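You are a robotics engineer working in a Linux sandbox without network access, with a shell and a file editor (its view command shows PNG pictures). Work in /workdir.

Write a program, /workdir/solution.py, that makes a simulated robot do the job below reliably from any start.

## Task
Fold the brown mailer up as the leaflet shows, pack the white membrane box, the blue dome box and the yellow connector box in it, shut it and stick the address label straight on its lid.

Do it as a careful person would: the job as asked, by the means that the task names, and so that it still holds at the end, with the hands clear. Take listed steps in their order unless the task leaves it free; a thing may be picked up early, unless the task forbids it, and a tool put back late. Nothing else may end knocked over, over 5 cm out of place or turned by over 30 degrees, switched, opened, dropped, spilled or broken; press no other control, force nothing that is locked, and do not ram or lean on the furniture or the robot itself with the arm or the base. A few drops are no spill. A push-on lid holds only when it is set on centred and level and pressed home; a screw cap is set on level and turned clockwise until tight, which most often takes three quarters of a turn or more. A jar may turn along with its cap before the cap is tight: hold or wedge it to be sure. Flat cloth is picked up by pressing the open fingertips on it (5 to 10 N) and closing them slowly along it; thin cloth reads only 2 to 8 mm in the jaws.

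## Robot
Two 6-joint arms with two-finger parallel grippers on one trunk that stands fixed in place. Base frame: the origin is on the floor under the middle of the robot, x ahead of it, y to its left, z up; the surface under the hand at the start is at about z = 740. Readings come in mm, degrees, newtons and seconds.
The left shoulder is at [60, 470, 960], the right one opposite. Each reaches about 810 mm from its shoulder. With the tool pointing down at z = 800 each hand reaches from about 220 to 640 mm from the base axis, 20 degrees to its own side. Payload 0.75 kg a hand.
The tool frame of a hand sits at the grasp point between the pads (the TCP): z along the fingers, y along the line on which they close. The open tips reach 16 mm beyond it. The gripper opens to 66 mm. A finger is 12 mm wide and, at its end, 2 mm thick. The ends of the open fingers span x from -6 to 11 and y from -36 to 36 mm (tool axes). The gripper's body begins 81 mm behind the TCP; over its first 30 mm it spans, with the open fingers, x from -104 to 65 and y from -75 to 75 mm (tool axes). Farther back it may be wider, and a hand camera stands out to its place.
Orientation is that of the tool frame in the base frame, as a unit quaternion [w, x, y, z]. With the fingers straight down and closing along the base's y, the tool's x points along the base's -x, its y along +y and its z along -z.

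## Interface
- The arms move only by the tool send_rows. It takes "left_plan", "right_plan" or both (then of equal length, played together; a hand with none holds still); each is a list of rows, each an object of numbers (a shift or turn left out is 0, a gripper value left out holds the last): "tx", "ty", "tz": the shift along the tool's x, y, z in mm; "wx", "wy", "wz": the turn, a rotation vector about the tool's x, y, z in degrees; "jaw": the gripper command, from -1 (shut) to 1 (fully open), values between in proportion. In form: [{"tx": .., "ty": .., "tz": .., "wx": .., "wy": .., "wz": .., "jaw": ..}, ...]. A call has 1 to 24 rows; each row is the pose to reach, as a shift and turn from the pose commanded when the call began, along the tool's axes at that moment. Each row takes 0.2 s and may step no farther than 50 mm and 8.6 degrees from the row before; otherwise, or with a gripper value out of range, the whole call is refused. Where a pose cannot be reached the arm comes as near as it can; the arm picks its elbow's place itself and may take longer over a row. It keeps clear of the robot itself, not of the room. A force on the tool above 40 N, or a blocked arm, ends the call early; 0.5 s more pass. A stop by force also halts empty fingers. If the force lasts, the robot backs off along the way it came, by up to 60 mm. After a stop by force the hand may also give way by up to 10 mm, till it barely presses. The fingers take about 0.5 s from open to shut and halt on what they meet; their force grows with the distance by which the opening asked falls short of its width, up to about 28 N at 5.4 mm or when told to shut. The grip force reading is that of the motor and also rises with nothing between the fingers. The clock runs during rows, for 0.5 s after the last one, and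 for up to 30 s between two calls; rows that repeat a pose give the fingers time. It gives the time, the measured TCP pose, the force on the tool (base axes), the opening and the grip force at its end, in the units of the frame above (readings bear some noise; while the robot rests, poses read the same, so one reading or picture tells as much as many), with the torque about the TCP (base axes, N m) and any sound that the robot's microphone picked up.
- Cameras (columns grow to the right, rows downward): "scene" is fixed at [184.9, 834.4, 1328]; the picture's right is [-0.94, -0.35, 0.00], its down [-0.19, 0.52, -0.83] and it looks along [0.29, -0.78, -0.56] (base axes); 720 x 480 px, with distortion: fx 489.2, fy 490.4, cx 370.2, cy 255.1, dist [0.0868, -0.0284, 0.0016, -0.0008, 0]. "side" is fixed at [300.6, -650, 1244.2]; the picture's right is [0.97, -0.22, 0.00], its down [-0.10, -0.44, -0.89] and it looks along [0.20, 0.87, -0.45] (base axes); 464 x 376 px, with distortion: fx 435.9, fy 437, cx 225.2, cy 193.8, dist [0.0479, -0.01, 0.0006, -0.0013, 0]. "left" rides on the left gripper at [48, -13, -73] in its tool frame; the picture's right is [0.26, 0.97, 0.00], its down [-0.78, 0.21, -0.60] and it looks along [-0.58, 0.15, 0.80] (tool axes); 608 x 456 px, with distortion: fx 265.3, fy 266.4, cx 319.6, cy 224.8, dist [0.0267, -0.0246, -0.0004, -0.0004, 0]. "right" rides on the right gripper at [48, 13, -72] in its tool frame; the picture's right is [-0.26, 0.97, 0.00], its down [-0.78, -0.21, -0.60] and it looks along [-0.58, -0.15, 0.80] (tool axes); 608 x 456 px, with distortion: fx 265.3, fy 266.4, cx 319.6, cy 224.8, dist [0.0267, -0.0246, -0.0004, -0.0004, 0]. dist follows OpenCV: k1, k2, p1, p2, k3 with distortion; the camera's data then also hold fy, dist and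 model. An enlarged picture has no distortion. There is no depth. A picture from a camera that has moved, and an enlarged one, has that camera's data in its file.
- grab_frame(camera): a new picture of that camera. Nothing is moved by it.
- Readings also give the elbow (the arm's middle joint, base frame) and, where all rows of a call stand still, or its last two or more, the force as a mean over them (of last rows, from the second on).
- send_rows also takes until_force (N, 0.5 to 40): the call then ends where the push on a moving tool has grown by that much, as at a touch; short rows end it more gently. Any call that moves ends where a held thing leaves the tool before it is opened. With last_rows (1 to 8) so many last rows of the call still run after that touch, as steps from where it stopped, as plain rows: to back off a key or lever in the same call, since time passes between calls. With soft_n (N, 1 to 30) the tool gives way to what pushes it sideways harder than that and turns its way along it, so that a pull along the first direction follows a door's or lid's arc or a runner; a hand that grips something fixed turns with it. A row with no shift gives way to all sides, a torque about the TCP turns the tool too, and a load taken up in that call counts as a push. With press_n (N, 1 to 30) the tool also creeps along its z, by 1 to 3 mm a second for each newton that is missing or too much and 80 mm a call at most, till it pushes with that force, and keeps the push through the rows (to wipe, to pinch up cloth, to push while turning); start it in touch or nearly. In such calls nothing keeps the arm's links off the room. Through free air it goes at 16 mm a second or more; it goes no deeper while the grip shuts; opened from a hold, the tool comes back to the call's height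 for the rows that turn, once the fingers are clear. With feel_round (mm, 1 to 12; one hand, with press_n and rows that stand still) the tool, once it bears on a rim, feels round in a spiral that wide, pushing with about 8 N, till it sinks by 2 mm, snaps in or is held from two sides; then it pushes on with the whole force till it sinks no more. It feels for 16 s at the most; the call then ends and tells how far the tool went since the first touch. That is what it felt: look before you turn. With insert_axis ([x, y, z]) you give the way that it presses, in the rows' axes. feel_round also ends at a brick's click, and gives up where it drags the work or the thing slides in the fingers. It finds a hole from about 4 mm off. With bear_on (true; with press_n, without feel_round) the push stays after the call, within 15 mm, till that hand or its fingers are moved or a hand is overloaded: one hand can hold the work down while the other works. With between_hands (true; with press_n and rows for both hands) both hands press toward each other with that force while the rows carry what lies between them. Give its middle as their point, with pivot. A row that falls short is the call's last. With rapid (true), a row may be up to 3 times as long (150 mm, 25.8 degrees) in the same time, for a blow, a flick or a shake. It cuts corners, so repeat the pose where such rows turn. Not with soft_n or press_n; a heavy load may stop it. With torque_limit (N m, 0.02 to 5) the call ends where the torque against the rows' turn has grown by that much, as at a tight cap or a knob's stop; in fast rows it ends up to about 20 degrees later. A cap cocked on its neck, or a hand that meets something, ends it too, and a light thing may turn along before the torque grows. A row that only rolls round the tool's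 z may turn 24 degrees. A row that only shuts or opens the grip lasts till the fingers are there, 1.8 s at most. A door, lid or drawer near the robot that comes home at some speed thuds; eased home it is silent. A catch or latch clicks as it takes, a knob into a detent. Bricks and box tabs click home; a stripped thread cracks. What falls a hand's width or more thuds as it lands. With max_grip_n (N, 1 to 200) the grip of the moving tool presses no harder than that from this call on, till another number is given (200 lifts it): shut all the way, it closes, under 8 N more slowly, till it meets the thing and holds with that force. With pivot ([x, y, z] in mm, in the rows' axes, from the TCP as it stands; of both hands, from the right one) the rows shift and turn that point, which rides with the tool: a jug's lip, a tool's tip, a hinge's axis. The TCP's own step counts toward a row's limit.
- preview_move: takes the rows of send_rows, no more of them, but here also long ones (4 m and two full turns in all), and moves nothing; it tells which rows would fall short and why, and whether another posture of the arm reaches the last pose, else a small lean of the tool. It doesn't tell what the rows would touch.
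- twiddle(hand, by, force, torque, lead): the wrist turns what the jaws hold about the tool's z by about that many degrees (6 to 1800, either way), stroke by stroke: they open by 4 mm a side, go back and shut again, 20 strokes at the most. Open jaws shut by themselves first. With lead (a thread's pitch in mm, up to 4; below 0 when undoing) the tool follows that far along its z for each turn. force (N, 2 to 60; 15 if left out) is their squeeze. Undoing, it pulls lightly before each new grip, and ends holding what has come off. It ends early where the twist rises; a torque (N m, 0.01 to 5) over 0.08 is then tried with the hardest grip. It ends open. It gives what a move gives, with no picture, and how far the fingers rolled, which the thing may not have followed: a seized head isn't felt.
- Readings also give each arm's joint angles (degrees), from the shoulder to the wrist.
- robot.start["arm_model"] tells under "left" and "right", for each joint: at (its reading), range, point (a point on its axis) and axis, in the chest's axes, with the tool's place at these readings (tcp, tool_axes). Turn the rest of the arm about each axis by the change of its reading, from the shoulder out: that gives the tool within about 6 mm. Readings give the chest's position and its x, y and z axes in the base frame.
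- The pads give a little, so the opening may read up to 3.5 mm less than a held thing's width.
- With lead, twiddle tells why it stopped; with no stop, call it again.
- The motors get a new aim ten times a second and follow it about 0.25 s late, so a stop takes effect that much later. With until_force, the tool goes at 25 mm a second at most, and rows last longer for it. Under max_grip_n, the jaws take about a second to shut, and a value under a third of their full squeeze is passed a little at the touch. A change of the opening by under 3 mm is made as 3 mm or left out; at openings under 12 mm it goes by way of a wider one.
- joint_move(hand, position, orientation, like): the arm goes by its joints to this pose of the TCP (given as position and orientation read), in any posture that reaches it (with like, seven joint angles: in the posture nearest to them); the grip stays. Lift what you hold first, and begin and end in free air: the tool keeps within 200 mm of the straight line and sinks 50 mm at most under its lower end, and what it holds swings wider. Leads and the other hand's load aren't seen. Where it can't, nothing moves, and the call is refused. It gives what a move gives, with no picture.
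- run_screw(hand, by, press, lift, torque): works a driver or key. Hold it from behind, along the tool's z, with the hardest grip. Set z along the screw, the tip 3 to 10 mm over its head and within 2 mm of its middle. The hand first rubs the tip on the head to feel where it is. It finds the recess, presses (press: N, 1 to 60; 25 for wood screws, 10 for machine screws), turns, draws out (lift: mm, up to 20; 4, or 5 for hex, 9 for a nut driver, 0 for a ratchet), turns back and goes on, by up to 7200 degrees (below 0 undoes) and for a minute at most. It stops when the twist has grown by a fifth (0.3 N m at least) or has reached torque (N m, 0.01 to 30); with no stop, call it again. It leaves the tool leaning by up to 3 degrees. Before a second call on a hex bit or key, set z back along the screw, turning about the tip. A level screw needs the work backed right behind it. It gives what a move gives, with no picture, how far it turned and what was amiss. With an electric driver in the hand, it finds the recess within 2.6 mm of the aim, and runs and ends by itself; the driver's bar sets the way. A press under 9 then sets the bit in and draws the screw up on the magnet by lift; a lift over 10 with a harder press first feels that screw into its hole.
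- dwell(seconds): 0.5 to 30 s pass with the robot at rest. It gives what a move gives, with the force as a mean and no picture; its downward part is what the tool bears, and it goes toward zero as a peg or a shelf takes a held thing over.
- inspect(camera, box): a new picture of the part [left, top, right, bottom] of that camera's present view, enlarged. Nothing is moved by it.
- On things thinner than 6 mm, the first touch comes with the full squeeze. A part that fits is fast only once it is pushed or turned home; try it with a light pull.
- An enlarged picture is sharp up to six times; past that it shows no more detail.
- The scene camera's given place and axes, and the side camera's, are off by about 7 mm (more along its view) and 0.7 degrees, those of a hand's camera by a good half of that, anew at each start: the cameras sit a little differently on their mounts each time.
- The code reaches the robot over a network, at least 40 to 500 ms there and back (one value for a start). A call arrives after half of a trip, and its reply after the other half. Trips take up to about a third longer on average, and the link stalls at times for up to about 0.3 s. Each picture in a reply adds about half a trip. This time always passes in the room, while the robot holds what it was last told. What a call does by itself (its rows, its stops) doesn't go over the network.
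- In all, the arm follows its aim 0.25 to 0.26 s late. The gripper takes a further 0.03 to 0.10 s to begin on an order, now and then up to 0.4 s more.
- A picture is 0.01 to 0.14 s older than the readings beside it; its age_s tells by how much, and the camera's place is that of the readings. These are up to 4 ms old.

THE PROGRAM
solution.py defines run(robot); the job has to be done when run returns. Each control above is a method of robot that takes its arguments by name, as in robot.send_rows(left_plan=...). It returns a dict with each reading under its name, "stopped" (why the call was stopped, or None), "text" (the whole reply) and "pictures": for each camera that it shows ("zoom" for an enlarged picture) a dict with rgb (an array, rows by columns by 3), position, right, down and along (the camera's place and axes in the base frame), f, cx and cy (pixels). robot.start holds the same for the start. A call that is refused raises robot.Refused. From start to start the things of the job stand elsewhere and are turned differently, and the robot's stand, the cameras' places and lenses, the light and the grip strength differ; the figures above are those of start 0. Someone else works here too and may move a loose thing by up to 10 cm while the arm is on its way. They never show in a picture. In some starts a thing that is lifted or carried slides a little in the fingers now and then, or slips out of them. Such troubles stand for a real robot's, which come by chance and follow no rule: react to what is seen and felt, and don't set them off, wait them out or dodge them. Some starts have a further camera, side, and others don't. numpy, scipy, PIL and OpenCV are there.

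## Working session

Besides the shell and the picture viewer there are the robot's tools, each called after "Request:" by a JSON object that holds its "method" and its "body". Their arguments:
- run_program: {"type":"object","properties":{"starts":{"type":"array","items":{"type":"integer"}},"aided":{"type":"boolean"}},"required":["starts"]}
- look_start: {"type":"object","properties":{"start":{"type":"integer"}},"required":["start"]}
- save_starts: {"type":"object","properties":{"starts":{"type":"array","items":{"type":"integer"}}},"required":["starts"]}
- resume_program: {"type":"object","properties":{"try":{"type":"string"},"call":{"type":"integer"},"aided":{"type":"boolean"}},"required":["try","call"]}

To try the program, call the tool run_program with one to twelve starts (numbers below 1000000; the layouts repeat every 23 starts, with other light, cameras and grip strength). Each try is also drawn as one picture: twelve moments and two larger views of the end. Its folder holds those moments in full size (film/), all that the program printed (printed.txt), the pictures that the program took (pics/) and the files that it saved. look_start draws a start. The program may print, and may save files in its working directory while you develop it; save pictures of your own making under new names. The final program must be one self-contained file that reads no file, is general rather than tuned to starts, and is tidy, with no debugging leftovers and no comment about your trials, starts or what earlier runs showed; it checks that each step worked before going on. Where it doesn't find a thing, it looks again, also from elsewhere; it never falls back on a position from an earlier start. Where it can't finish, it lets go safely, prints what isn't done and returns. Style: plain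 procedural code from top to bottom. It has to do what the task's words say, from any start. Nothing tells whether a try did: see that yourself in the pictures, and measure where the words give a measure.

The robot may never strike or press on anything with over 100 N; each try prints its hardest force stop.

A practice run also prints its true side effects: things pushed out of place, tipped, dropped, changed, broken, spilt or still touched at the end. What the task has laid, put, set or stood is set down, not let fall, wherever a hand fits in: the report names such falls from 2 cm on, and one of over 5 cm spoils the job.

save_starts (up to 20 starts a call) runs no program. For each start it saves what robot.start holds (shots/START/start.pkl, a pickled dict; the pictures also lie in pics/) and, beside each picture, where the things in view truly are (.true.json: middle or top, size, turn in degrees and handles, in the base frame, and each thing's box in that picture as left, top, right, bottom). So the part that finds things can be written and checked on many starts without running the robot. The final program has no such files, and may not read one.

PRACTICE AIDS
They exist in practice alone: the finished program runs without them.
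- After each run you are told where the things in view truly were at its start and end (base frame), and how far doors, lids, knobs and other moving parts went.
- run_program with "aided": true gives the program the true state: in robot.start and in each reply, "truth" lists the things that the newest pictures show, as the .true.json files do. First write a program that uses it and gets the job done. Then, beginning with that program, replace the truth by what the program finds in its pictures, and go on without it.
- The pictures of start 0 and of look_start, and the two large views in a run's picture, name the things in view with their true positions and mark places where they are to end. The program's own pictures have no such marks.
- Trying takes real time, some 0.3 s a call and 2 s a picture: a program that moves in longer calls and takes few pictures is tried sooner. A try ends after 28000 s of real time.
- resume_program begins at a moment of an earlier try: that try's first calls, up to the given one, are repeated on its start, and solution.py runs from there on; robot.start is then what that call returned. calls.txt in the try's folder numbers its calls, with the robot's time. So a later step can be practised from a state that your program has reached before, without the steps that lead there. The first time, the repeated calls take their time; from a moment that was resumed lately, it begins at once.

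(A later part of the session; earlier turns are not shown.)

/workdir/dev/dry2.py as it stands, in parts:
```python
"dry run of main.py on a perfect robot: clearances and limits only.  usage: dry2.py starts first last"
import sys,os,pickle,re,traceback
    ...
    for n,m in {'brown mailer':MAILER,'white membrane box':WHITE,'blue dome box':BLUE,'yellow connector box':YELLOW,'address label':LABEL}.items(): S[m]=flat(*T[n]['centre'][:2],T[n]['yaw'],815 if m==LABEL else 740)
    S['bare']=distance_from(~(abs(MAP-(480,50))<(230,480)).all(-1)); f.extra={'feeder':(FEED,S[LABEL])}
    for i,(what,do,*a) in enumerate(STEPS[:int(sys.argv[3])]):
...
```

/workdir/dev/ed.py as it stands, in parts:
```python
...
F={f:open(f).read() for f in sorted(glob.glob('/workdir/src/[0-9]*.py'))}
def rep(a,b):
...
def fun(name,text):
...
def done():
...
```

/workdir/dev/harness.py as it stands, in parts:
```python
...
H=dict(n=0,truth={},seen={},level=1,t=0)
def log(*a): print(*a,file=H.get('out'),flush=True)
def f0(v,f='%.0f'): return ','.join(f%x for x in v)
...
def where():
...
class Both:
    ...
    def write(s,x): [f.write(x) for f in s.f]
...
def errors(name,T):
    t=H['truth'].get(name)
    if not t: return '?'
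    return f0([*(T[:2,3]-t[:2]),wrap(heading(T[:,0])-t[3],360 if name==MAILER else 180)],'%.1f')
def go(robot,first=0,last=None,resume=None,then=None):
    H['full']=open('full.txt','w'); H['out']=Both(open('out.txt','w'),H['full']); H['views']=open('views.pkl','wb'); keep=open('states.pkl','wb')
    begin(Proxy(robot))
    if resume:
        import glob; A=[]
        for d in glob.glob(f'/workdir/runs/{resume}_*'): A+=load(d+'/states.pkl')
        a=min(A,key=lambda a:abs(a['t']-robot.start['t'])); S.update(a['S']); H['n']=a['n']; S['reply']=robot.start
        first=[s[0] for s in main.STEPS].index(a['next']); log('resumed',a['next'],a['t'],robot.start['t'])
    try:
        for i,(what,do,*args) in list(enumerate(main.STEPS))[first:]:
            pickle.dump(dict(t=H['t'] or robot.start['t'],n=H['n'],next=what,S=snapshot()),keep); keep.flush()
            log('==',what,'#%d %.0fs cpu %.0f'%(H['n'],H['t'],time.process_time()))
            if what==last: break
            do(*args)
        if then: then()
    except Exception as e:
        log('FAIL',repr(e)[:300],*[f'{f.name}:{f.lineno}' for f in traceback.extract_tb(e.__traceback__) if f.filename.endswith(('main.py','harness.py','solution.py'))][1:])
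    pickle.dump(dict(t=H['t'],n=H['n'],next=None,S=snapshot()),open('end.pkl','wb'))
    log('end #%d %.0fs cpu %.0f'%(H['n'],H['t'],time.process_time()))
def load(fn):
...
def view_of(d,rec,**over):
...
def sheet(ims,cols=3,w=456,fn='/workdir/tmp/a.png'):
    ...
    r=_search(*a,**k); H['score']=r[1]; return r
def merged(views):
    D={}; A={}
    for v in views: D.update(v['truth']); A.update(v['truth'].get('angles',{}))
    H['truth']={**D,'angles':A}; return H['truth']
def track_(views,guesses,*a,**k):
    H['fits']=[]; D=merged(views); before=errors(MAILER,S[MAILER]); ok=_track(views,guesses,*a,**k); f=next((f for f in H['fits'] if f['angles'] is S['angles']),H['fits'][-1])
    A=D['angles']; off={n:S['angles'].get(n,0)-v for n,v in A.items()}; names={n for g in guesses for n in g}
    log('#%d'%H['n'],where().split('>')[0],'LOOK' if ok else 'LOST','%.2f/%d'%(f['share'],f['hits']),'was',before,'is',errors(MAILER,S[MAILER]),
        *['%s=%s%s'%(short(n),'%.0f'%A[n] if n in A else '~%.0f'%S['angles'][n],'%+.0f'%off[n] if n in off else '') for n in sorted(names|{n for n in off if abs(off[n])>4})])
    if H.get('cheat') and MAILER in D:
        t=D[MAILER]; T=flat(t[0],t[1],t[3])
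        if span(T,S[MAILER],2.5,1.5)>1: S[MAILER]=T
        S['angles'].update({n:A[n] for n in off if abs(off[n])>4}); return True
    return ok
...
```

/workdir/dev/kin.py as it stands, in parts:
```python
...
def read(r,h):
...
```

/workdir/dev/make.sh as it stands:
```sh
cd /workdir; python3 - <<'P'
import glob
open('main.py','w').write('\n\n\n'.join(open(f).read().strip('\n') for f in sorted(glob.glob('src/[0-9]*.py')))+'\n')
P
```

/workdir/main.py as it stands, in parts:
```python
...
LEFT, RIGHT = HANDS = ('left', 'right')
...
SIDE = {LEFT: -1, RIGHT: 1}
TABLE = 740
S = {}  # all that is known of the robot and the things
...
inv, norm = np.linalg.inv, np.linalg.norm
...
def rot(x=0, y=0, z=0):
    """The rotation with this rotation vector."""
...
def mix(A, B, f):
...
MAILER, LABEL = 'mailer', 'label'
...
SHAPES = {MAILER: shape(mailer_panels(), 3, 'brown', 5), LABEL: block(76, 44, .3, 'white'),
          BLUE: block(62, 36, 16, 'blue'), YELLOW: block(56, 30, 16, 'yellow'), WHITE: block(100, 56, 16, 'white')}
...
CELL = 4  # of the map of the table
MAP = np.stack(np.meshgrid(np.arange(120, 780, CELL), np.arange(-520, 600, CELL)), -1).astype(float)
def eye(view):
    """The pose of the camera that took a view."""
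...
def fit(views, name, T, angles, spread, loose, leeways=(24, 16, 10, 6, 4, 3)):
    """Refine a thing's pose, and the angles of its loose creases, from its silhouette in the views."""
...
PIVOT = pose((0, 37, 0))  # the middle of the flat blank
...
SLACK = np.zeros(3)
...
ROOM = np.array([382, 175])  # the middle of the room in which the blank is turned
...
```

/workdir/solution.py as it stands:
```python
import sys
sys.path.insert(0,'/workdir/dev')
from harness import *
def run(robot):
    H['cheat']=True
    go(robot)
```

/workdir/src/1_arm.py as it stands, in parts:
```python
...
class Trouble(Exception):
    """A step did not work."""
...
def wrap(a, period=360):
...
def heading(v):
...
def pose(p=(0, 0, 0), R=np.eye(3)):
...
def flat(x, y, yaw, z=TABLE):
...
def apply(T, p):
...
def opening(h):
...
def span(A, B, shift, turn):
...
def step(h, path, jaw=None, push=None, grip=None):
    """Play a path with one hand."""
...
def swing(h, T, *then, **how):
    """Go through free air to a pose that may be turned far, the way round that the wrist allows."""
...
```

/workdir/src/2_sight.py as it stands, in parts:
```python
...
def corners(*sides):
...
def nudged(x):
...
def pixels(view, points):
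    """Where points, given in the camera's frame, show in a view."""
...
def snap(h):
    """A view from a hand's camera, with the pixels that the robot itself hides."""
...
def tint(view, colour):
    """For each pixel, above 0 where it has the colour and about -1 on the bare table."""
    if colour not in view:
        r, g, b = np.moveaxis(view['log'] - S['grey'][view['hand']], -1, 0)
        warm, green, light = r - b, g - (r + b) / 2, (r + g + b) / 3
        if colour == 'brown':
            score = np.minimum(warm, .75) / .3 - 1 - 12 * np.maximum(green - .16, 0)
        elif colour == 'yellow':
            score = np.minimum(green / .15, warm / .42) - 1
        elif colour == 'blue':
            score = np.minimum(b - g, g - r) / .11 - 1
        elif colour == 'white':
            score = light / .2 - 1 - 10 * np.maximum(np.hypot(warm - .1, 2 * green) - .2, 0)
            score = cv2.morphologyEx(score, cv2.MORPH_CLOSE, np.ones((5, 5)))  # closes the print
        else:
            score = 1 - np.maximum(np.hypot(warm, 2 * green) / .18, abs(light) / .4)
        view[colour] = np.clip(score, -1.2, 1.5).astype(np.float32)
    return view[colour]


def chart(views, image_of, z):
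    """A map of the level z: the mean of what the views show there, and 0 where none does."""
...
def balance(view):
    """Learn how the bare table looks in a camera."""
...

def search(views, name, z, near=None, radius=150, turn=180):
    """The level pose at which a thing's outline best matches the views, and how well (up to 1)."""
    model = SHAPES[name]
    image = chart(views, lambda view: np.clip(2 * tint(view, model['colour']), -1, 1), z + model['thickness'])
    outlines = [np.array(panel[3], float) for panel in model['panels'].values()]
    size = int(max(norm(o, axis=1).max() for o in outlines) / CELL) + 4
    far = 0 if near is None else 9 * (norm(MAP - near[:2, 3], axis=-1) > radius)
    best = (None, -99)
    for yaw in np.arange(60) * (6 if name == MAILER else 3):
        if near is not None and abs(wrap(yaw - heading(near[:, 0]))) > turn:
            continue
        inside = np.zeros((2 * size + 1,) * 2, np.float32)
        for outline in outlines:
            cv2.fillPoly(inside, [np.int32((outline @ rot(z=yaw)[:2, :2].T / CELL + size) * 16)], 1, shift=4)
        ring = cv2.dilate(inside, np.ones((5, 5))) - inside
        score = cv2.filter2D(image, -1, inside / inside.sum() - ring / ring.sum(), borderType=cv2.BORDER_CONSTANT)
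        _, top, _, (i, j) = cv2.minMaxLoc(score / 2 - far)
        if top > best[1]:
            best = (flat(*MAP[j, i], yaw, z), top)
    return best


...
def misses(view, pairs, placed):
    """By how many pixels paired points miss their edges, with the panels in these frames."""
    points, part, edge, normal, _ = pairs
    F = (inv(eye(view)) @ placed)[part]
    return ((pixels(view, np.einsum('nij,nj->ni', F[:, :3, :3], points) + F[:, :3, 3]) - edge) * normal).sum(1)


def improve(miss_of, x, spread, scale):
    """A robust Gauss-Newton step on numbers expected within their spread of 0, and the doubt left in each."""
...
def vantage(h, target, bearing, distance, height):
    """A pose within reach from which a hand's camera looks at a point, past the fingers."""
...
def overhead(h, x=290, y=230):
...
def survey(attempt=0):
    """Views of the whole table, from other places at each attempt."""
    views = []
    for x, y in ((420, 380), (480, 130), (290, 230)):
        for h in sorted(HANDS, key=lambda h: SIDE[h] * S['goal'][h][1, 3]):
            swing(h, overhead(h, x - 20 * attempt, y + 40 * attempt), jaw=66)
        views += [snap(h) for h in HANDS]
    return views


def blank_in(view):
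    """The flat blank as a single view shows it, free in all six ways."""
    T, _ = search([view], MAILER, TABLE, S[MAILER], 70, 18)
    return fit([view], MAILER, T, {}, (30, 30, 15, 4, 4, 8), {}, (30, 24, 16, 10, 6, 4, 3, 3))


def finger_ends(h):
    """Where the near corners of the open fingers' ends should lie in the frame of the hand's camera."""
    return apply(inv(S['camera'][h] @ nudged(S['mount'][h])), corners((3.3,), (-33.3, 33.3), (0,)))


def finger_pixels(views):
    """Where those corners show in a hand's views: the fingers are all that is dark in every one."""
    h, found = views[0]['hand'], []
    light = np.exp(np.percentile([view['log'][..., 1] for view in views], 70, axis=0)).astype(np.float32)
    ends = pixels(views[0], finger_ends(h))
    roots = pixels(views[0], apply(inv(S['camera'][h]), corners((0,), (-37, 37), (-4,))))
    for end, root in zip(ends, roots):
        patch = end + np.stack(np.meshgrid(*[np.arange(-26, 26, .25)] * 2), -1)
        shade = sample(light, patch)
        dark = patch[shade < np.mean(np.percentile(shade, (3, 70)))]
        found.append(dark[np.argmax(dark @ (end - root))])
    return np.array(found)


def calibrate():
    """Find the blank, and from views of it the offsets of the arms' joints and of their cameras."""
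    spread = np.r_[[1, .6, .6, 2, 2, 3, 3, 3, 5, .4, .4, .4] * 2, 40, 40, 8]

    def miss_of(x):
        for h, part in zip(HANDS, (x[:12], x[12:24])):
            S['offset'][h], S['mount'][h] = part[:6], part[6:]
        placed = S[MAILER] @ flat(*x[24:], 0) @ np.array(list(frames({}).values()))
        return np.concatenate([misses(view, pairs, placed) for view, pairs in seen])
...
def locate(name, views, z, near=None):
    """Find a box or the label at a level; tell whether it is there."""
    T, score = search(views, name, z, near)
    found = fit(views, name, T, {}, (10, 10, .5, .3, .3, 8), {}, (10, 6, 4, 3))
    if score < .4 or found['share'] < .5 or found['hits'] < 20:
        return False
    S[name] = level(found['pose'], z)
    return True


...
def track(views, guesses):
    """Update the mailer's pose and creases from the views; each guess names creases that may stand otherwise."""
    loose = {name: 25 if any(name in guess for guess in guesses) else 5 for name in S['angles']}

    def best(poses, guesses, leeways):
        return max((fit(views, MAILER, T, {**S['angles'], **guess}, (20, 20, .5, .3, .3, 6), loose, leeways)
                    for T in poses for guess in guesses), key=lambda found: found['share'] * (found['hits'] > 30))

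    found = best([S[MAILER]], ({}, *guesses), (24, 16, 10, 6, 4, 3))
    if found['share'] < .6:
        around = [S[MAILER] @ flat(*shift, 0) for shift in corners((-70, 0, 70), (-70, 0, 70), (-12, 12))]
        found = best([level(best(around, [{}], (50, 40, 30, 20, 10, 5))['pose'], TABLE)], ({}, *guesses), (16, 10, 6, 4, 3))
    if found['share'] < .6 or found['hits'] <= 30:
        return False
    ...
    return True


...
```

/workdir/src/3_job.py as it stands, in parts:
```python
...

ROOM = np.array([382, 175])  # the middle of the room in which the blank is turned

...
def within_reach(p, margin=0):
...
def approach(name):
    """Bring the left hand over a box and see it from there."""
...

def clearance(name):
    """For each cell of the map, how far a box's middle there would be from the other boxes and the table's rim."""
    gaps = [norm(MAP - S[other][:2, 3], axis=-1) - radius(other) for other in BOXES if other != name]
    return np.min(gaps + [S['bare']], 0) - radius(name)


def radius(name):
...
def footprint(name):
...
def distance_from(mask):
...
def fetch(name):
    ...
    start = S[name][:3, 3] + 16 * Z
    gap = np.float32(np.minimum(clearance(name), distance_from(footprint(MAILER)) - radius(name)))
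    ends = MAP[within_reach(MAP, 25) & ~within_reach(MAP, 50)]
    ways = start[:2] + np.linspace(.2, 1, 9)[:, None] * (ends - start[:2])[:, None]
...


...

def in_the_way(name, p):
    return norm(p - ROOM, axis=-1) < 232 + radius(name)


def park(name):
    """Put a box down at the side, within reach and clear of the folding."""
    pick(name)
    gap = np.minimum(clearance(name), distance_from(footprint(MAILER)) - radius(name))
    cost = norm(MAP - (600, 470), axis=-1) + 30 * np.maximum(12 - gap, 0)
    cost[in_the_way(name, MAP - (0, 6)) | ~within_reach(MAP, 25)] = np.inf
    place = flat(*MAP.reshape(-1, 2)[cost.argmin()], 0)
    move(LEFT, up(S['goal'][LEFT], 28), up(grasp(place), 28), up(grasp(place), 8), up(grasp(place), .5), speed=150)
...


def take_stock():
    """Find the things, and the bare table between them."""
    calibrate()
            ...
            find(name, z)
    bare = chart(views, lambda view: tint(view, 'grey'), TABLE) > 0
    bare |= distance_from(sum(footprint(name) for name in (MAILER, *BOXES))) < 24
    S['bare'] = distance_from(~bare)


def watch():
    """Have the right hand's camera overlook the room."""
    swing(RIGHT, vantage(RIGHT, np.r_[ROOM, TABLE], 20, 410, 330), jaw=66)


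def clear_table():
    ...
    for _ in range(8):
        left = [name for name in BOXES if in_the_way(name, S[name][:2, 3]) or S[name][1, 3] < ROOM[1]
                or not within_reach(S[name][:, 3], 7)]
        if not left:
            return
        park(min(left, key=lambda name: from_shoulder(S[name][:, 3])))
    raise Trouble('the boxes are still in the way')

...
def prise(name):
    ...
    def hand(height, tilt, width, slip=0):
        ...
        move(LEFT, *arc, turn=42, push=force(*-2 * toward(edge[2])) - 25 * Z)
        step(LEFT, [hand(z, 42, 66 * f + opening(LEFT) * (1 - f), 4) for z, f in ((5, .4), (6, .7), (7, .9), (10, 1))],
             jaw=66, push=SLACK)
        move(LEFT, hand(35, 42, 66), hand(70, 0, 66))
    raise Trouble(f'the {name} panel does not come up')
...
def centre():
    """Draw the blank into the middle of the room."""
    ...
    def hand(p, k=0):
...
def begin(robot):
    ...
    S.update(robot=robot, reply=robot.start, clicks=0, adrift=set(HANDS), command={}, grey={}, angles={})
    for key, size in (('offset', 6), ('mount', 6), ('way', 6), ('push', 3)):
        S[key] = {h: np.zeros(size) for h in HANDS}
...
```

```bash
cd /workdir/dev; python3 - <<'P'
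from ed import *
rep("corners((3.3,), (-33.3","corners((4.7,), (-33.3")
rep("corners((0,), (-37, 37), (-4,))","corners((1.5,), (-37, 37), (-4,))")
rep("    ends = pixels(views[0], finger_ends(h))\n    roots = pixels(views[0], apply(inv(S['camera'][h]), corners((1.5,), (-37, 37), (-4,))))\n    for end, root in zip(ends, roots):",
    "    for end, root in zip(finger_ends(views[0]), finger_ends(views[0], 4)):")
rep("h, found = views[0]['hand'], []","found = []")
fun('finger_ends','''def finger_ends(view, inset=0):
    """Where the near corners of the open fingers' ends should show in a view."""
    h = view['hand']
    ends = corners((4.7 - inset,), (-33.3 - inset, 33.3 + inset), (-inset,))
    return pixels(view, apply(inv(S['camera'][h] @ nudged(S['mount'][h])), ends))''')
fun('calibrate','''def adjust(views):
    """Find the offsets of the joints and the cameras with which all views of the blank agree; tell whether they do."""
    def miss_of(x):
        for h, part in zip(HANDS, (x[:12], x[12:24])):
            S['offset'][h], S['mount'][h] = part[:6], part[6:]
        S[MAILER] = start @ flat(*x[24:], 0)
        placed = np.array([S[MAILER]] * len(SHAPES[MAILER]['panels']))
        return np.concatenate([misses(view, pairs, placed) for view, pairs in seen] +
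                              [np.repeat(finger_ends(view) - ends, 40) for view, ends in fingers])

    fingers = [(own[0], finger_pixels(own)) for h in HANDS for own in [[v for v in views if v['hand'] == h]]]
    seen = [(view, found['pairs'][0]) for view, found in zip(views, map(blank_in, views))
            if found['share'] > .7 and found['hits'] > 40]
    if min(sum(view['hand'] == h for view, _ in seen) for h in HANDS) < 5:
        return False
    spread = np.r_[[1, .6, .6, 2, 2, 3, 3, 3, 5, .4, .4, .4] * 2, 40, 40, 8]
    start, x = S[MAILER], np.zeros(len(spread))
    for scale in (30, 10, 3, 2, 2):
        x, _ = improve(miss_of, x, spread, scale)
    return np.mean(abs(miss_of(x)) < 1.5) > .9


def calibrate():
    """Find the blank and look at it from all sides with both hands."""
    for attempt in range(4):
        views = survey(attempt)
        for view in views[-2:]:
            balance(view)
        S[MAILER], score = search(views, MAILER, TABLE)
        if score < .3:
            continue
        for h in HANDS:
            for place in ((0, 200, 330), (70, 140, 205), (130, 20, 280), (0, 0, 230),
                          (-130, 20, 280), (-70, 140, 205), (0, 220, 200)):
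                swing(h, vantage(h, (S[MAILER] @ PIVOT)[:3, 3], *place))
                views.append(snap(h))
            swing(h, overhead(h))
        if adjust(views):
            return views
    raise Trouble('the views of the mailer do not agree')''')
done()
P
cd ..; cat > tmp/t.py <<'P'
import sys; sys.path.insert(0,'/workdir/dev')
from harness import *
_i=main.improve
def imp(f,x,sp,sc):
    r=_i(f,x,sp,sc)
    if len(x)>20: H['m']=f(r[0]); H['d']=r[1]
    return r
main.improve=imp
for s in ('099_start12','100_start12','100_start8','100_start17','100_start5'):
    d=f'/workdir/runs/{s}'; Rr=load(d+'/views.pkl'); over={}
    if '099' in s: over['camera']=load('/workdir/runs/100_start12/views.pkl')[0]['S']['camera']
    V=[view_of(d,r,**over) for r in Rr if r['n']<=44]; ok=adjust(V)
    print(s,ok,errors(MAILER,S[MAILER]),'rms %.2f'%H['m'][:-320].std(),H['m'][-320::40],*[np.round(S[k][h],2).tolist() for k in ('offset','mount') for h in HANDS])
    o=[]
    for v in V[-14:]:
        f=fit([v],MAILER,S[MAILER],{},(9,9,9,.01,.01,3),{},(6,4,3)); D=f['pose']@PIVOT-S[MAILER]@PIVOT; o.append(f0(D[:3,3],'%.1f'))
    print('   ',*o)
print(np.round(H['d'],2).tolist())
P
python3 tmp/t.py
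```

```text
099_start12 True 2.3,1.5,0.4 rms 0.79 [-0.2 -0.5  0.8 -0.3  0.0 -0.3  0.1 -0.2] [-0.08, 0.47, -0.87, -0.12, 0.9, 3.03] [1.15, 0.38, -0.5, -2.2, -1.26, -3.28] [2.4, -1.46, 7.32, -0.22, 0.43, 0.17] [-0.8, 1.92, -6.35, -0.14, -0.21, 0.09]
    0.1,-1.5,1.8 -0.2,-0.3,0.7 -0.3,-0.7,0.7 -0.0,1.1,-0.4 0.5,0.7,0.0 -0.0,-0.2,-0.3 -0.1,1.0,-0.4 -0.2,0.7,1.3 0.2,-0.1,0.2 0.5,-0.9,0.4 -1.1,-0.1,-0.3 -0.3,0.5,0.2 0.5,-1.0,-0.9 -0.2,-0.3,0.3
100_start12 True 1.9,0.7,0.4 rms 0.68 [-0.2 -0.4  0.8 -0.2 -0.2 -0.2  0.3 -0.2] [0.02, 0.42, -0.72, -0.16, 0.7, 3.04] [1.18, 0.32, -0.42, -2.25, -1.22, -3.27] [2.43, -1.43, 7.34, -0.19, 0.41, 0.16] [-0.8, 1.72, -6.53, -0.21, -0.24, 0.15]
    -0.2,-0.3,1.4 -0.1,-0.9,0.8 -0.5,-0.8,0.5 -0.0,0.7,-0.1 0.5,1.1,-0.1 0.1,0.1,-0.4 0.1,1.1,-0.1 -0.6,0.2,0.9 0.1,-0.1,0.1 0.3,-0.4,0.2 -0.3,-0.2,-0.3 0.0,0.0,0.5 0.1,-0.4,-0.6 0.0,-0.4,0.3
100_start8 True 3.5,-3.9,-0.1 rms 0.69 [-1.1 -0.5  1.1  0.0  0.2 -0.2  0.0 -0.3] [-0.44, -0.09, 0.18, 2.98, -1.86, -4.63] [-0.53, -0.22, 0.7, 0.97, -1.2, -1.53] [-0.44, -1.39, -6.45, -0.39, -0.06, 0.13] [-3.54, -3.22, 3.39, -0.43, 0.04, -0.33]
    -0.3,-0.1,0.7 -0.0,-0.8,-0.4 0.3,-0.0,-0.3 0.4,-0.7,0.7 -0.1,-0.0,0.2 0.3,0.2,0.3 -0.5,0.7,-0.6 0.1,0.2,0.6 -0.2,1.0,0.2 0.3,-0.2,0.0 -0.3,0.1,0.1 0.2,0.0,0.7 0.4,0.3,-0.3 -0.4,-0.3,-0.7
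100_start17 True -2.2,0.2,-0.2 rms 0.74 [-0.4 -0.3  0.8  0.1 -0.2 -0.1  0.4 -0.2] [0.44, 0.63, -0.63, -1.34, 0.86, 1.43] [0.4, 0.71, -0.75, -0.62, 0.26, -2.72] [0.09, -2.49, -0.86, -0.09, 0.12, 0.1] [1.82, -0.25, 4.18, -0.15, -0.25, 0.04]
    -0.7,0.6,1.7 -0.8,-0.9,-0.5 0.4,-0.7,1.0 -0.3,0.0,-0.2 -0.6,-0.0,1.1 0.4,0.8,0.4 -0.4,0.2,0.0 -0.3,-0.2,0.9 0.7,-0.5,0.3 -0.3,-0.6,-0.0 -0.1,-0.1,-0.0 -0.0,0.1,0.5 -0.4,0.6,-0.5 -0.3,0.5,-0.2
100_start5 True -5.6,3.6,0.0 rms 0.74 [ 0.2  0.0  0.1 -0.0 -0.2  0.1 -0.1 -0.0] [1.57, 0.85, -0.61, -5.18, 1.26, 2.66] [-0.73, 0.16, -0.22, 2.51, 1.68, -0.02] [1.04, 0.85, -4.16, -0.33, -0.0, -0.13] [3.63, -1.16, 1.9, -0.4, 0.28, -0.09]
    -0.9,0.4,1.2 -0.3,0.4,-0.8 -0.3,-0.1,0.2 -0.0,-0.0,-0.5 0.1,-0.2,0.6 0.8,1.0,0.7 0.1,-0.2,-0.2 -0.4,-0.1,0.9 0.8,-0.2,-0.1 -0.1,-0.2,-0.0 -0.2,0.1,-0.3 0.0,0.1,0.6 -1.4,0.3,0.2 0.3,0.3,-0.3
[0.05, 0.07, 0.09, 0.03, 0.06, 0.16, 0.18, 0.12, 0.22, 0.03, 0.09, 0.12, 0.04, 0.06, 0.08, 0.03, 0.06, 0.15, 0.16, 0.11, 0.21, 0.03, 0.09, 0.11, 0.35, 0.36, 0.05]
```

```bash
cd /workdir/dev; python3 - <<'P'
from ed import *
rep('''        for h, part in zip(HANDS, (x[:12], x[12:24])):
            S['offset'][h], S['mount'][h] = part[:6], part[6:]
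        S[MAILER] = start @ flat(*x[24:], 0)''','''        for h, part in zip(HANDS, (x[:13], x[13:26])):
            S['offset'][h], S['mount'][h], S['bloom'][h] = np.split(part, (6, 12))
        S[MAILER] = start @ flat(*x[26:], 0)''')
rep("5, .4, .4, .4] * 2","5, .4, .4, .4, 1] * 2")
rep('''    return ((pixels(view, np.einsum('nij,nj->ni', F[:, :3, :3], points) + F[:, :3, 3]) - edge) * normal).sum(1)''',
'''    at = pixels(view, np.einsum('nij,nj->ni', F[:, :3, :3], points) + F[:, :3, 3])
    return ((at - edge) * normal).sum(1) + S['bloom'][view['hand']]''')
rep("('mount', 6),","('mount', 6), ('bloom', 1),")
done()
P
cd ..; sed -i "s/over={}/over={'bloom':{h:0 for h in HANDS}}/; s/for k in ('offset','mount')/for k in ('offset','mount','bloom')/" tmp/t.py; cat >> tmp/t.py <<'P'
acc={}
for v in V:
    f=blank_in(v)
    if f['share']<.8: continue
    p=f['pairs'][0]; m=misses(v,p,np.array([S[MAILER]]*17)); dist=norm(apply(inv(eye(v))@S[MAILER],p[0]),axis=1)
    for a,k,x in zip(p[0],p[1],m*dist/265): acc.setdefault((round(a[0],1),round(a[1],1)),[]).append(x)
im=np.full((700,840,3),255,np.uint8)
for i,((x,y),m) in enumerate(sorted(acc.items())):
    m=np.median(m); cv2.circle(im,(int(420+2*x),int(480-2*y)),int(1+abs(m)*7),(0,0,255) if m>0 else (255,0,0),1)
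cv2.circle(im,(30,30),8,(0,0,0),1); cv2.imwrite('/workdir/tmp/a.png',im)
P
python3 tmp/t.py
```

```text
099_start12 True 3.0,1.4,0.4 rms 0.75 [-0.2 -0.4  0.7 -0.2  0.1 -0.2  0.1 -0.1] [-0.11, 0.31, -0.77, -0.16, 0.84, 3.01] [1.1, 0.28, -0.44, -2.22, -1.31, -3.31] [2.4, -1.48, 7.28, -0.23, 0.44, 0.17] [-0.79, 1.91, -6.41, -0.14, -0.22, 0.09] [0.63] [0.37]
    0.4,-1.6,0.9 -0.1,-0.4,1.0 -0.6,-0.5,0.9 -0.1,1.1,-0.2 0.3,0.7,-0.2 0.1,0.0,-0.0 -0.0,0.9,-0.5 -0.0,0.9,0.6 0.2,-0.2,0.4 0.4,-0.9,0.3 -1.1,-0.1,-0.3 -0.4,0.4,0.1 0.4,-1.0,-0.8 -0.2,-0.1,0.2
100_start12 True 2.6,0.5,0.4 rms 0.63 [-0.2 -0.4  0.7 -0.2 -0.1 -0.1  0.3 -0.1] [-0.01, 0.25, -0.59, -0.19, 0.62, 3.02] [1.13, 0.18, -0.3, -2.28, -1.3, -3.33] [2.42, -1.46, 7.32, -0.2, 0.42, 0.16] [-0.79, 1.69, -6.62, -0.21, -0.25, 0.15] [0.57] [0.45]
    0.1,-0.5,0.6 -0.1,-0.5,0.7 -0.6,-0.6,0.6 -0.1,0.8,0.1 0.3,1.0,-0.3 0.1,0.3,-0.1 0.2,1.0,-0.2 -0.4,0.5,0.1 0.1,-0.1,0.3 0.2,-0.4,0.1 -0.4,-0.1,-0.2 -0.1,-0.0,0.4 0.1,-0.3,-0.4 -0.0,-0.4,0.2
100_start8 True 4.1,-3.9,-0.0 rms 0.67 [-0.9 -0.4  0.8  0.0  0.3 -0.2  0.0 -0.2] [-0.49, -0.17, 0.19, 2.96, -1.87, -4.67] [-0.56, -0.31, 0.76, 0.94, -1.24, -1.55] [-0.43, -1.37, -6.76, -0.4, -0.06, 0.12] [-3.55, -3.21, 3.33, -0.42, 0.04, -0.33] [0.48] [0.43]
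    0.1,-0.3,-0.0 -0.0,-0.8,-0.4 0.3,0.0,-0.3 0.4,-0.5,0.9 -0.1,-0.1,0.3 0.1,0.3,0.6 -0.3,0.7,-0.6 0.2,0.4,0.0 0.0,0.7,0.1 0.2,-0.3,0.0 -0.3,0.0,0.2 0.2,0.1,0.6 0.3,0.2,-0.1 -0.4,-0.3,-0.5
100_start17 True -1.1,0.6,-0.2 rms 0.68 [-0.4 -0.2  0.7  0.1 -0.2 -0.0  0.4 -0.1] [0.35, 0.37, -0.45, -1.37, 0.75, 1.42] [0.36, 0.59, -0.66, -0.66, 0.17, -2.76] [0.09, -2.5, -0.96, -0.1, 0.14, 0.09] [1.85, -0.27, 4.19, -0.13, -0.27, 0.04] [0.71] [0.52]
    -0.4,0.3,1.0 -1.0,-0.9,-0.4 0.3,-0.6,0.9 -0.2,0.2,0.3 -0.7,-0.1,1.0 0.5,1.2,0.5 -0.4,0.1,0.2 0.1,0.1,0.2 0.9,0.3,-0.4 -0.4,-0.5,0.1 -0.1,-0.2,0.0 -0.1,0.0,0.7 -0.4,0.7,-0.3 -0.3,0.4,-0.0
100_start5 True -5.0,3.3,0.0 rms 0.69 [ 0.2  0.1  0.1  0.0 -0.1  0.1 -0.1  0.1] [1.57, 0.65, -0.47, -5.22, 1.16, 2.72] [-0.78, 0.04, -0.1, 2.49, 1.64, -0.02] [1.08, 0.84, -4.21, -0.32, -0.01, -0.14] [3.64, -1.19, 1.85, -0.42, 0.28, -0.09] [0.68] [0.38]
    -0.5,0.1,0.3 -0.3,0.4,-0.7 -0.3,-0.1,0.1 -0.3,0.2,-0.1 -0.0,-0.2,0.5 0.7,1.0,0.7 -0.2,-0.2,0.1 -0.2,0.1,0.3 0.7,-0.2,-0.3 -0.1,-0.1,-0.0 -0.2,-0.0,-0.2 0.0,-0.0,0.5 -1.4,0.2,0.4 0.5,0.4,-0.4
[0.05, 0.08, 0.09, 0.03, 0.06, 0.16, 0.18, 0.12, 0.22, 0.03, 0.09, 0.12, 0.11, 0.04, 0.07, 0.09, 0.03, 0.06, 0.15, 0.16, 0.11, 0.21, 0.03, 0.09, 0.11, 0.11, 0.37, 0.36, 0.06]
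```

View /workdir/tmp/a.png

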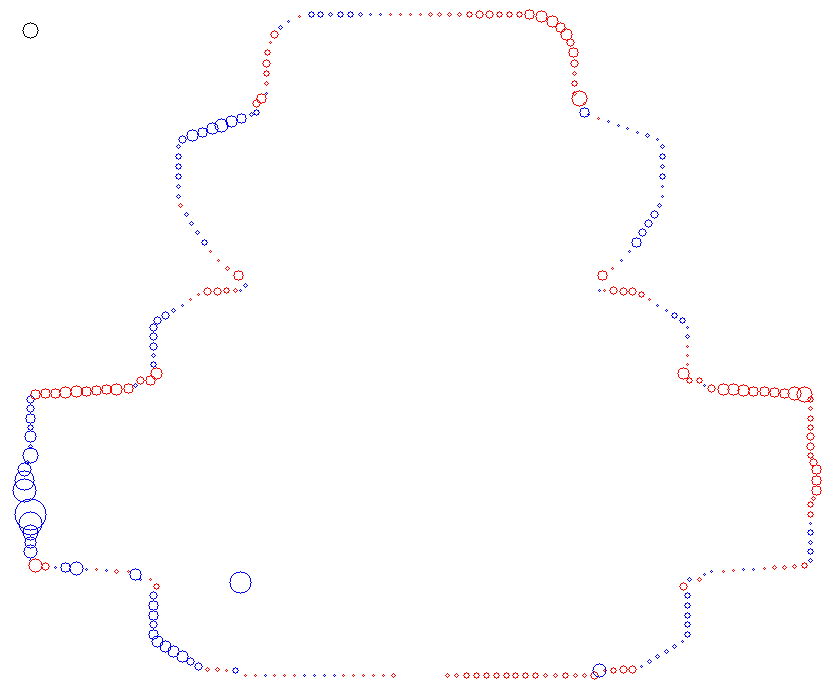

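```bash
cd /workdir/dev; python3 - <<'P'
from ed import *
fun('overhead','''def overhead(h, x=290, y=230, turn=0):
    return pose((x, -SIDE[h] * y, 1050), rot(z=SIDE[h] * turn) @ rot(y=180))''')
rep("for x, y in ((420, 380), (480, 130), (290, 230)):","for x, y, turn in ((410, 380, 0), (430, 160, 45), (280, 230, 0)):")
rep("overhead(h, x - 20 * attempt, y + 40 * attempt)","overhead(h, x - 10 * attempt, y + 40 * attempt, turn + 12 * attempt)")
rep('''def search(views, name, z, near=None, radius=150, turn=180):
    """The level pose at which a thing's outline best matches the views, and how well (up to 1)."""''','''def around(T, radius):
    return norm(MAP - T[:2, 3], axis=-1) < radius


def search(views, name, z, cells, yaws):
    """The pose, of those given, at which a thing's outline best matches the views, and how well (up to 1)."""''')
rep("    far = 0 if near is None else 9 * (norm(MAP - near[:2, 3], axis=-1) > radius)\n","")
rep('''    for yaw in np.arange(60) * (6 if name == MAILER else 3):
        if near is not None and abs(wrap(yaw - heading(near[:, 0]))) > turn:
            continue
''','''    for yaw in yaws:
''')
rep("cv2.minMaxLoc(score / 2 - far)","cv2.minMaxLoc(np.where(cells, score / 2, -9))")
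rep("search([view], MAILER, TABLE, S[MAILER], 70, 18)","search([view], MAILER, TABLE, around(S[MAILER], 70), heading(S[MAILER][:, 0]) + np.arange(-18, 19, 6))")
rep("search(views, MAILER, TABLE)","search(views, MAILER, TABLE, True, range(0, 360, 6))")
rep('''    T, score = search(views, name, z, near)
''','''    cells = MAP[..., 1] < -60 if name == LABEL else ~around(S[LABEL], 100)
    T, score = search(views, name, z, cells if near is None else around(near, 130), range(-180, 0, 4))
''')
rep('''            score = 1 - np.maximum(np.hypot(warm, 2 * green) / .18, abs(light) / .4)''',
'''            grey = np.maximum(np.hypot(warm, 2 * green) / .18, abs(light) / .4)
            mat = np.maximum(np.hypot(warm + .42, 2 * green - .52) / .25, abs(light + .2) / .4)
            score = 1 - np.minimum(grey, mat)''')
rep('''        around = [S[MAILER] @ flat(*shift, 0) for''','''        places = [S[MAILER] @ flat(*shift, 0) for''')
rep("best(around, [{}]","best(places, [{}]")
fun('clearance','''def clearance(name):
    """For each cell of the map, how far it is from all but this box and the bare table."""
    return distance_from(~S['bare'] + sum(footprint(other) for other in (MAILER, *BOXES) if other != name))''')
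fun('radius','')
rep("    gap = np.float32(np.minimum(clearance(name), distance_from(footprint(MAILER)) - radius(name)))\n","    gap = clearance(name) - SHAPES[name]['length'] / 2 - 5\n")
rep("ROOM = np.array([382, 175])  # the middle of the room in which the blank is turned","ROOM = flat(382, 175, 0)  # the middle of the room in which the blank is turned")
rep("np.r_[ROOM, TABLE]","ROOM[:3, 3]")
fun('in_the_way','''def in_the_way(name):
    p = S[name][:3, 3]
    return footprint(name)[around(ROOM, 228)].any() or p[1] < ROOM[1, 3] + 100 or not within_reach(p, 7)''')
rep('''    gap = np.minimum(clearance(name), distance_from(footprint(MAILER)) - radius(name))
    cost = norm(MAP - (600, 470), axis=-1) + 30 * np.maximum(12 - gap, 0)
    cost[in_the_way(name, MAP - (0, 6)) | ~within_reach(MAP, 25)] = np.inf
''','''    size = np.ones((SHAPES[name]['width'] // CELL, SHAPES[name]['length'] // CELL))
    gap = cv2.erode(np.minimum(clearance(name), distance_from(around(ROOM, 220))), size)
    cost = np.where(within_reach(MAP, 25), norm(MAP - (590, 400), axis=-1) + 50 * np.maximum(24 - gap, 0), np.inf)
''')
rep('''    calibrate()
    views = survey()
''','''    views = calibrate()
''')
rep('''    bare = chart(views, lambda view: tint(view, 'grey'), TABLE) > 0
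    bare |= distance_from(sum(footprint(name) for name in (MAILER, *BOXES))) < 24
    S['bare'] = distance_from(~bare)
''','''    bare = cv2.medianBlur(chart(views, lambda view: tint(view, 'bare'), TABLE), 5) > -.2
    S['bare'] = bare | (distance_from(sum(footprint(name) for name in (MAILER, *BOXES))) < 24)
''')
rep('''        left = [name for name in BOXES if in_the_way(name, S[name][:2, 3]) or S[name][1, 3] < ROOM[1]
                or not within_reach(S[name][:, 3], 7)]
        if not left:
            return
        park(min(left, ''','''        names = list(filter(in_the_way, BOXES))
        if not names:
            return
        park(min(names, ''')
rep('''        step(LEFT, [hand(z, 42, 66 * f + opening(LEFT) * (1 - f), 4) for z, f in ((5, .4), (6, .7), (7, .9), (10, 1))],
             jaw=66, push=SLACK)
''','''        width = min(opening(LEFT) + 4, 66)
        step(LEFT, [hand(5.5, 42, width, 4)], jaw=width, push=-3 * Z)
        step(LEFT, [hand(z, 42, width + f * (66 - width), 4) for z, f in ((6, .4), (7, .7), (8, .9), (10, 1))],
             jaw=66, push=SLACK)
''')
done()
s=open('harness.py').read()
s=s.replace('''        t=D[MAILER]; T=flat(t[0],t[1],t[3])
        if span(T,S[MAILER],2.5,1.5)>1: S[MAILER]=T
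        S['angles'].update({n:A[n] for n in off if abs(off[n])>4}); return True''','''        t=D[MAILER]; T=S['bias']@flat(t[0],t[1],t[3])
        if span(T,S[MAILER],5,2.5)>1: S[MAILER]=T; log('   CHEAT pose')
        S['angles'].update({n:A[n] for n in off if abs(off[n])>10}); return True''')
s=s.replace('''    if not t: return '?'
''','''    if not t: return '?'
    T=inv(S.get('bias',np.eye(4)))@T
''')
s=s.replace('''    A=D['angles']; off=''','''    if ok and MAILER in D and 'prise' in where() and t_count(): t=D[MAILER]; S['bias']=mix(S.get('bias',np.eye(4)),S[MAILER]@inv(flat(t[0],t[1],t[3])),1/S['nb'])
    A=D['angles']; off=''')
s=s.replace("def merged(","def t_count():\n    S['nb']=S.get('nb',0)+1; return True\ndef merged(")
open('harness.py','w').write(s)
s=open('dry2.py').read().replace("distance_from(~(abs(MAP-(480,50))<(230,480)).all(-1))","(abs(MAP-(480,30))<(230,490)).all(-1)"); open('dry2.py','w').write(s)
P
cd ..; python3 dev/dry2.py "[12,8,17]" 1 2; cat > tmp/t.py <<'P'
import sys; sys.path.insert(0,'/workdir/dev')
from harness import *
ims=[]
for s in (12,8,17,5):
    d=f'/workdir/runs/100_start{s}'; Rr=load(d+'/views.pkl'); V=[view_of(d,r,bloom={h:0 for h in HANDS}) for r in Rr if r['n']<=44]; adjust(V); main.calibrate=lambda:V; take_stock()
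    im=np.uint8(np.clip(np.dstack([np.exp(chart(V,lambda v:v['log'][...,k].copy(),TABLE)) for k in (2,1,0)]),0,255)); im[~S['bare'],2]=255; ims.append(im)
sheet(ims,4,250)
P
python3 tmp/t.py
```

```text
12 parked [[588.0, 468.0], [492.0, 416.0], [588.0, 400.0]]
12 time 50
8 parked [[588.0, 456.0], [588.0, 400.0], [484.0, 440.0]]
8 time 51
17 parked [[588.0, 400.0], [592.0, 348.0], [588.0, 472.0]]
17 time 52
#0 take_stock:868 label ok 0.74 0.97/187 302,-357,-80 3.0,0.7,-0.3
#0 take_stock:868 blue box ok 0.70 0.98/711 496,276,-13 1.8,0.1,0.7
#0 take_stock:868 yellow box ok 0.63 0.83/417 626,178,-99 2.7,0.6,-4.2
#0 take_stock:868 white box ok 0.84 0.57/233 312,209,-102 2.1,1.1,0.2
#0 take_stock:868 label ok 0.82 0.91/355 424,-208,-67 1.4,-3.0,0.0
#0 take_stock:868 blue box ok 0.74 0.99/623 387,388,-82 5.3,-3.9,-0.4
#0 take_stock:868 yellow box ok 0.69 0.96/265 237,250,-129 5.8,-2.5,-1.2
#0 take_stock:868 white box ok 0.82 0.57/828 529,267,-86 5.7,-4.9,0.9
#0 take_stock:868 label ok 0.79 0.97/374 432,-264,-127 0.9,0.2,0.5
#0 take_stock:868 blue box ok 0.75 0.99/243 289,376,-80 -1.9,1.3,0.5
#0 take_stock:868 yellow box ok 0.58 0.77/104 291,-107,-51 0.4,-0.2,0.4
#0 take_stock:868 white box ok 0.89 0.60/816 462,344,-164 -0.1,2.1,0.4
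#0 take_stock:868 label ok 0.78 0.93/426 422,-257,-81 -5.0,2.8,0.2
#0 take_stock:868 blue box ok 0.72 0.99/331 327,268,-175 -4.7,3.3,-0.3
#0 take_stock:868 yellow box ok 0.65 0.78/441 588,260,-39 -2.3,4.8,-0.3
#0 take_stock:868 white box ok 0.79 0.61/702 430,326,-113 -5.7,2.6,-0.0
```

View /workdir/tmp/a.png

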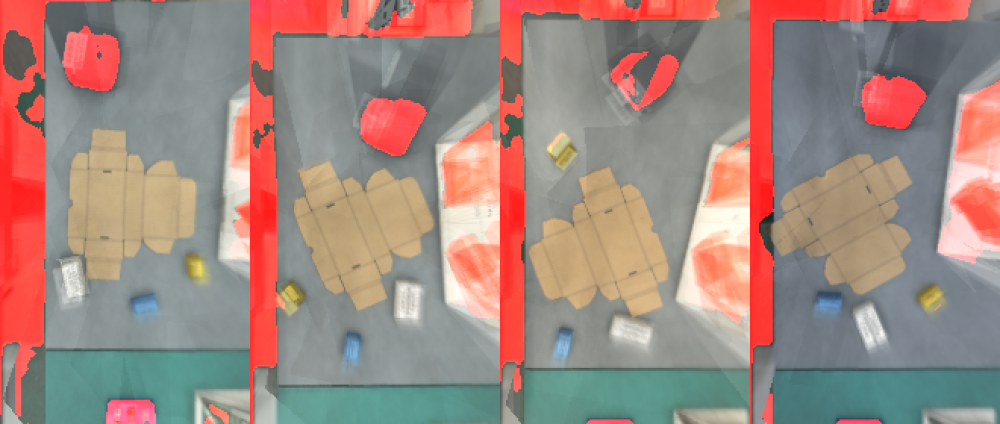

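```bash
cd /workdir/dev; python3 - <<'P'
from ed import *
rep("score < .4 or found['share'] < .5 or","score < .4 or found['share'] < .4 or")
done()
P
cat > /workdir/dev/o.sh <<'P'
# tail of out.txt of the last run's tries: o.sh [lines] [grep -v pattern]
cd /workdir; n=$(ls runs | tail -1 | cut -d_ -f1); for d in runs/${n}_*; do echo "## $d"; grep -Ev "${2:-take_stock.* ok |approach.* ok |park.* ok |centre.*LOOK}" $d/out.txt | cut -c1-170 | tail -${1:-40}; done
P
```

```text
(no output)
```

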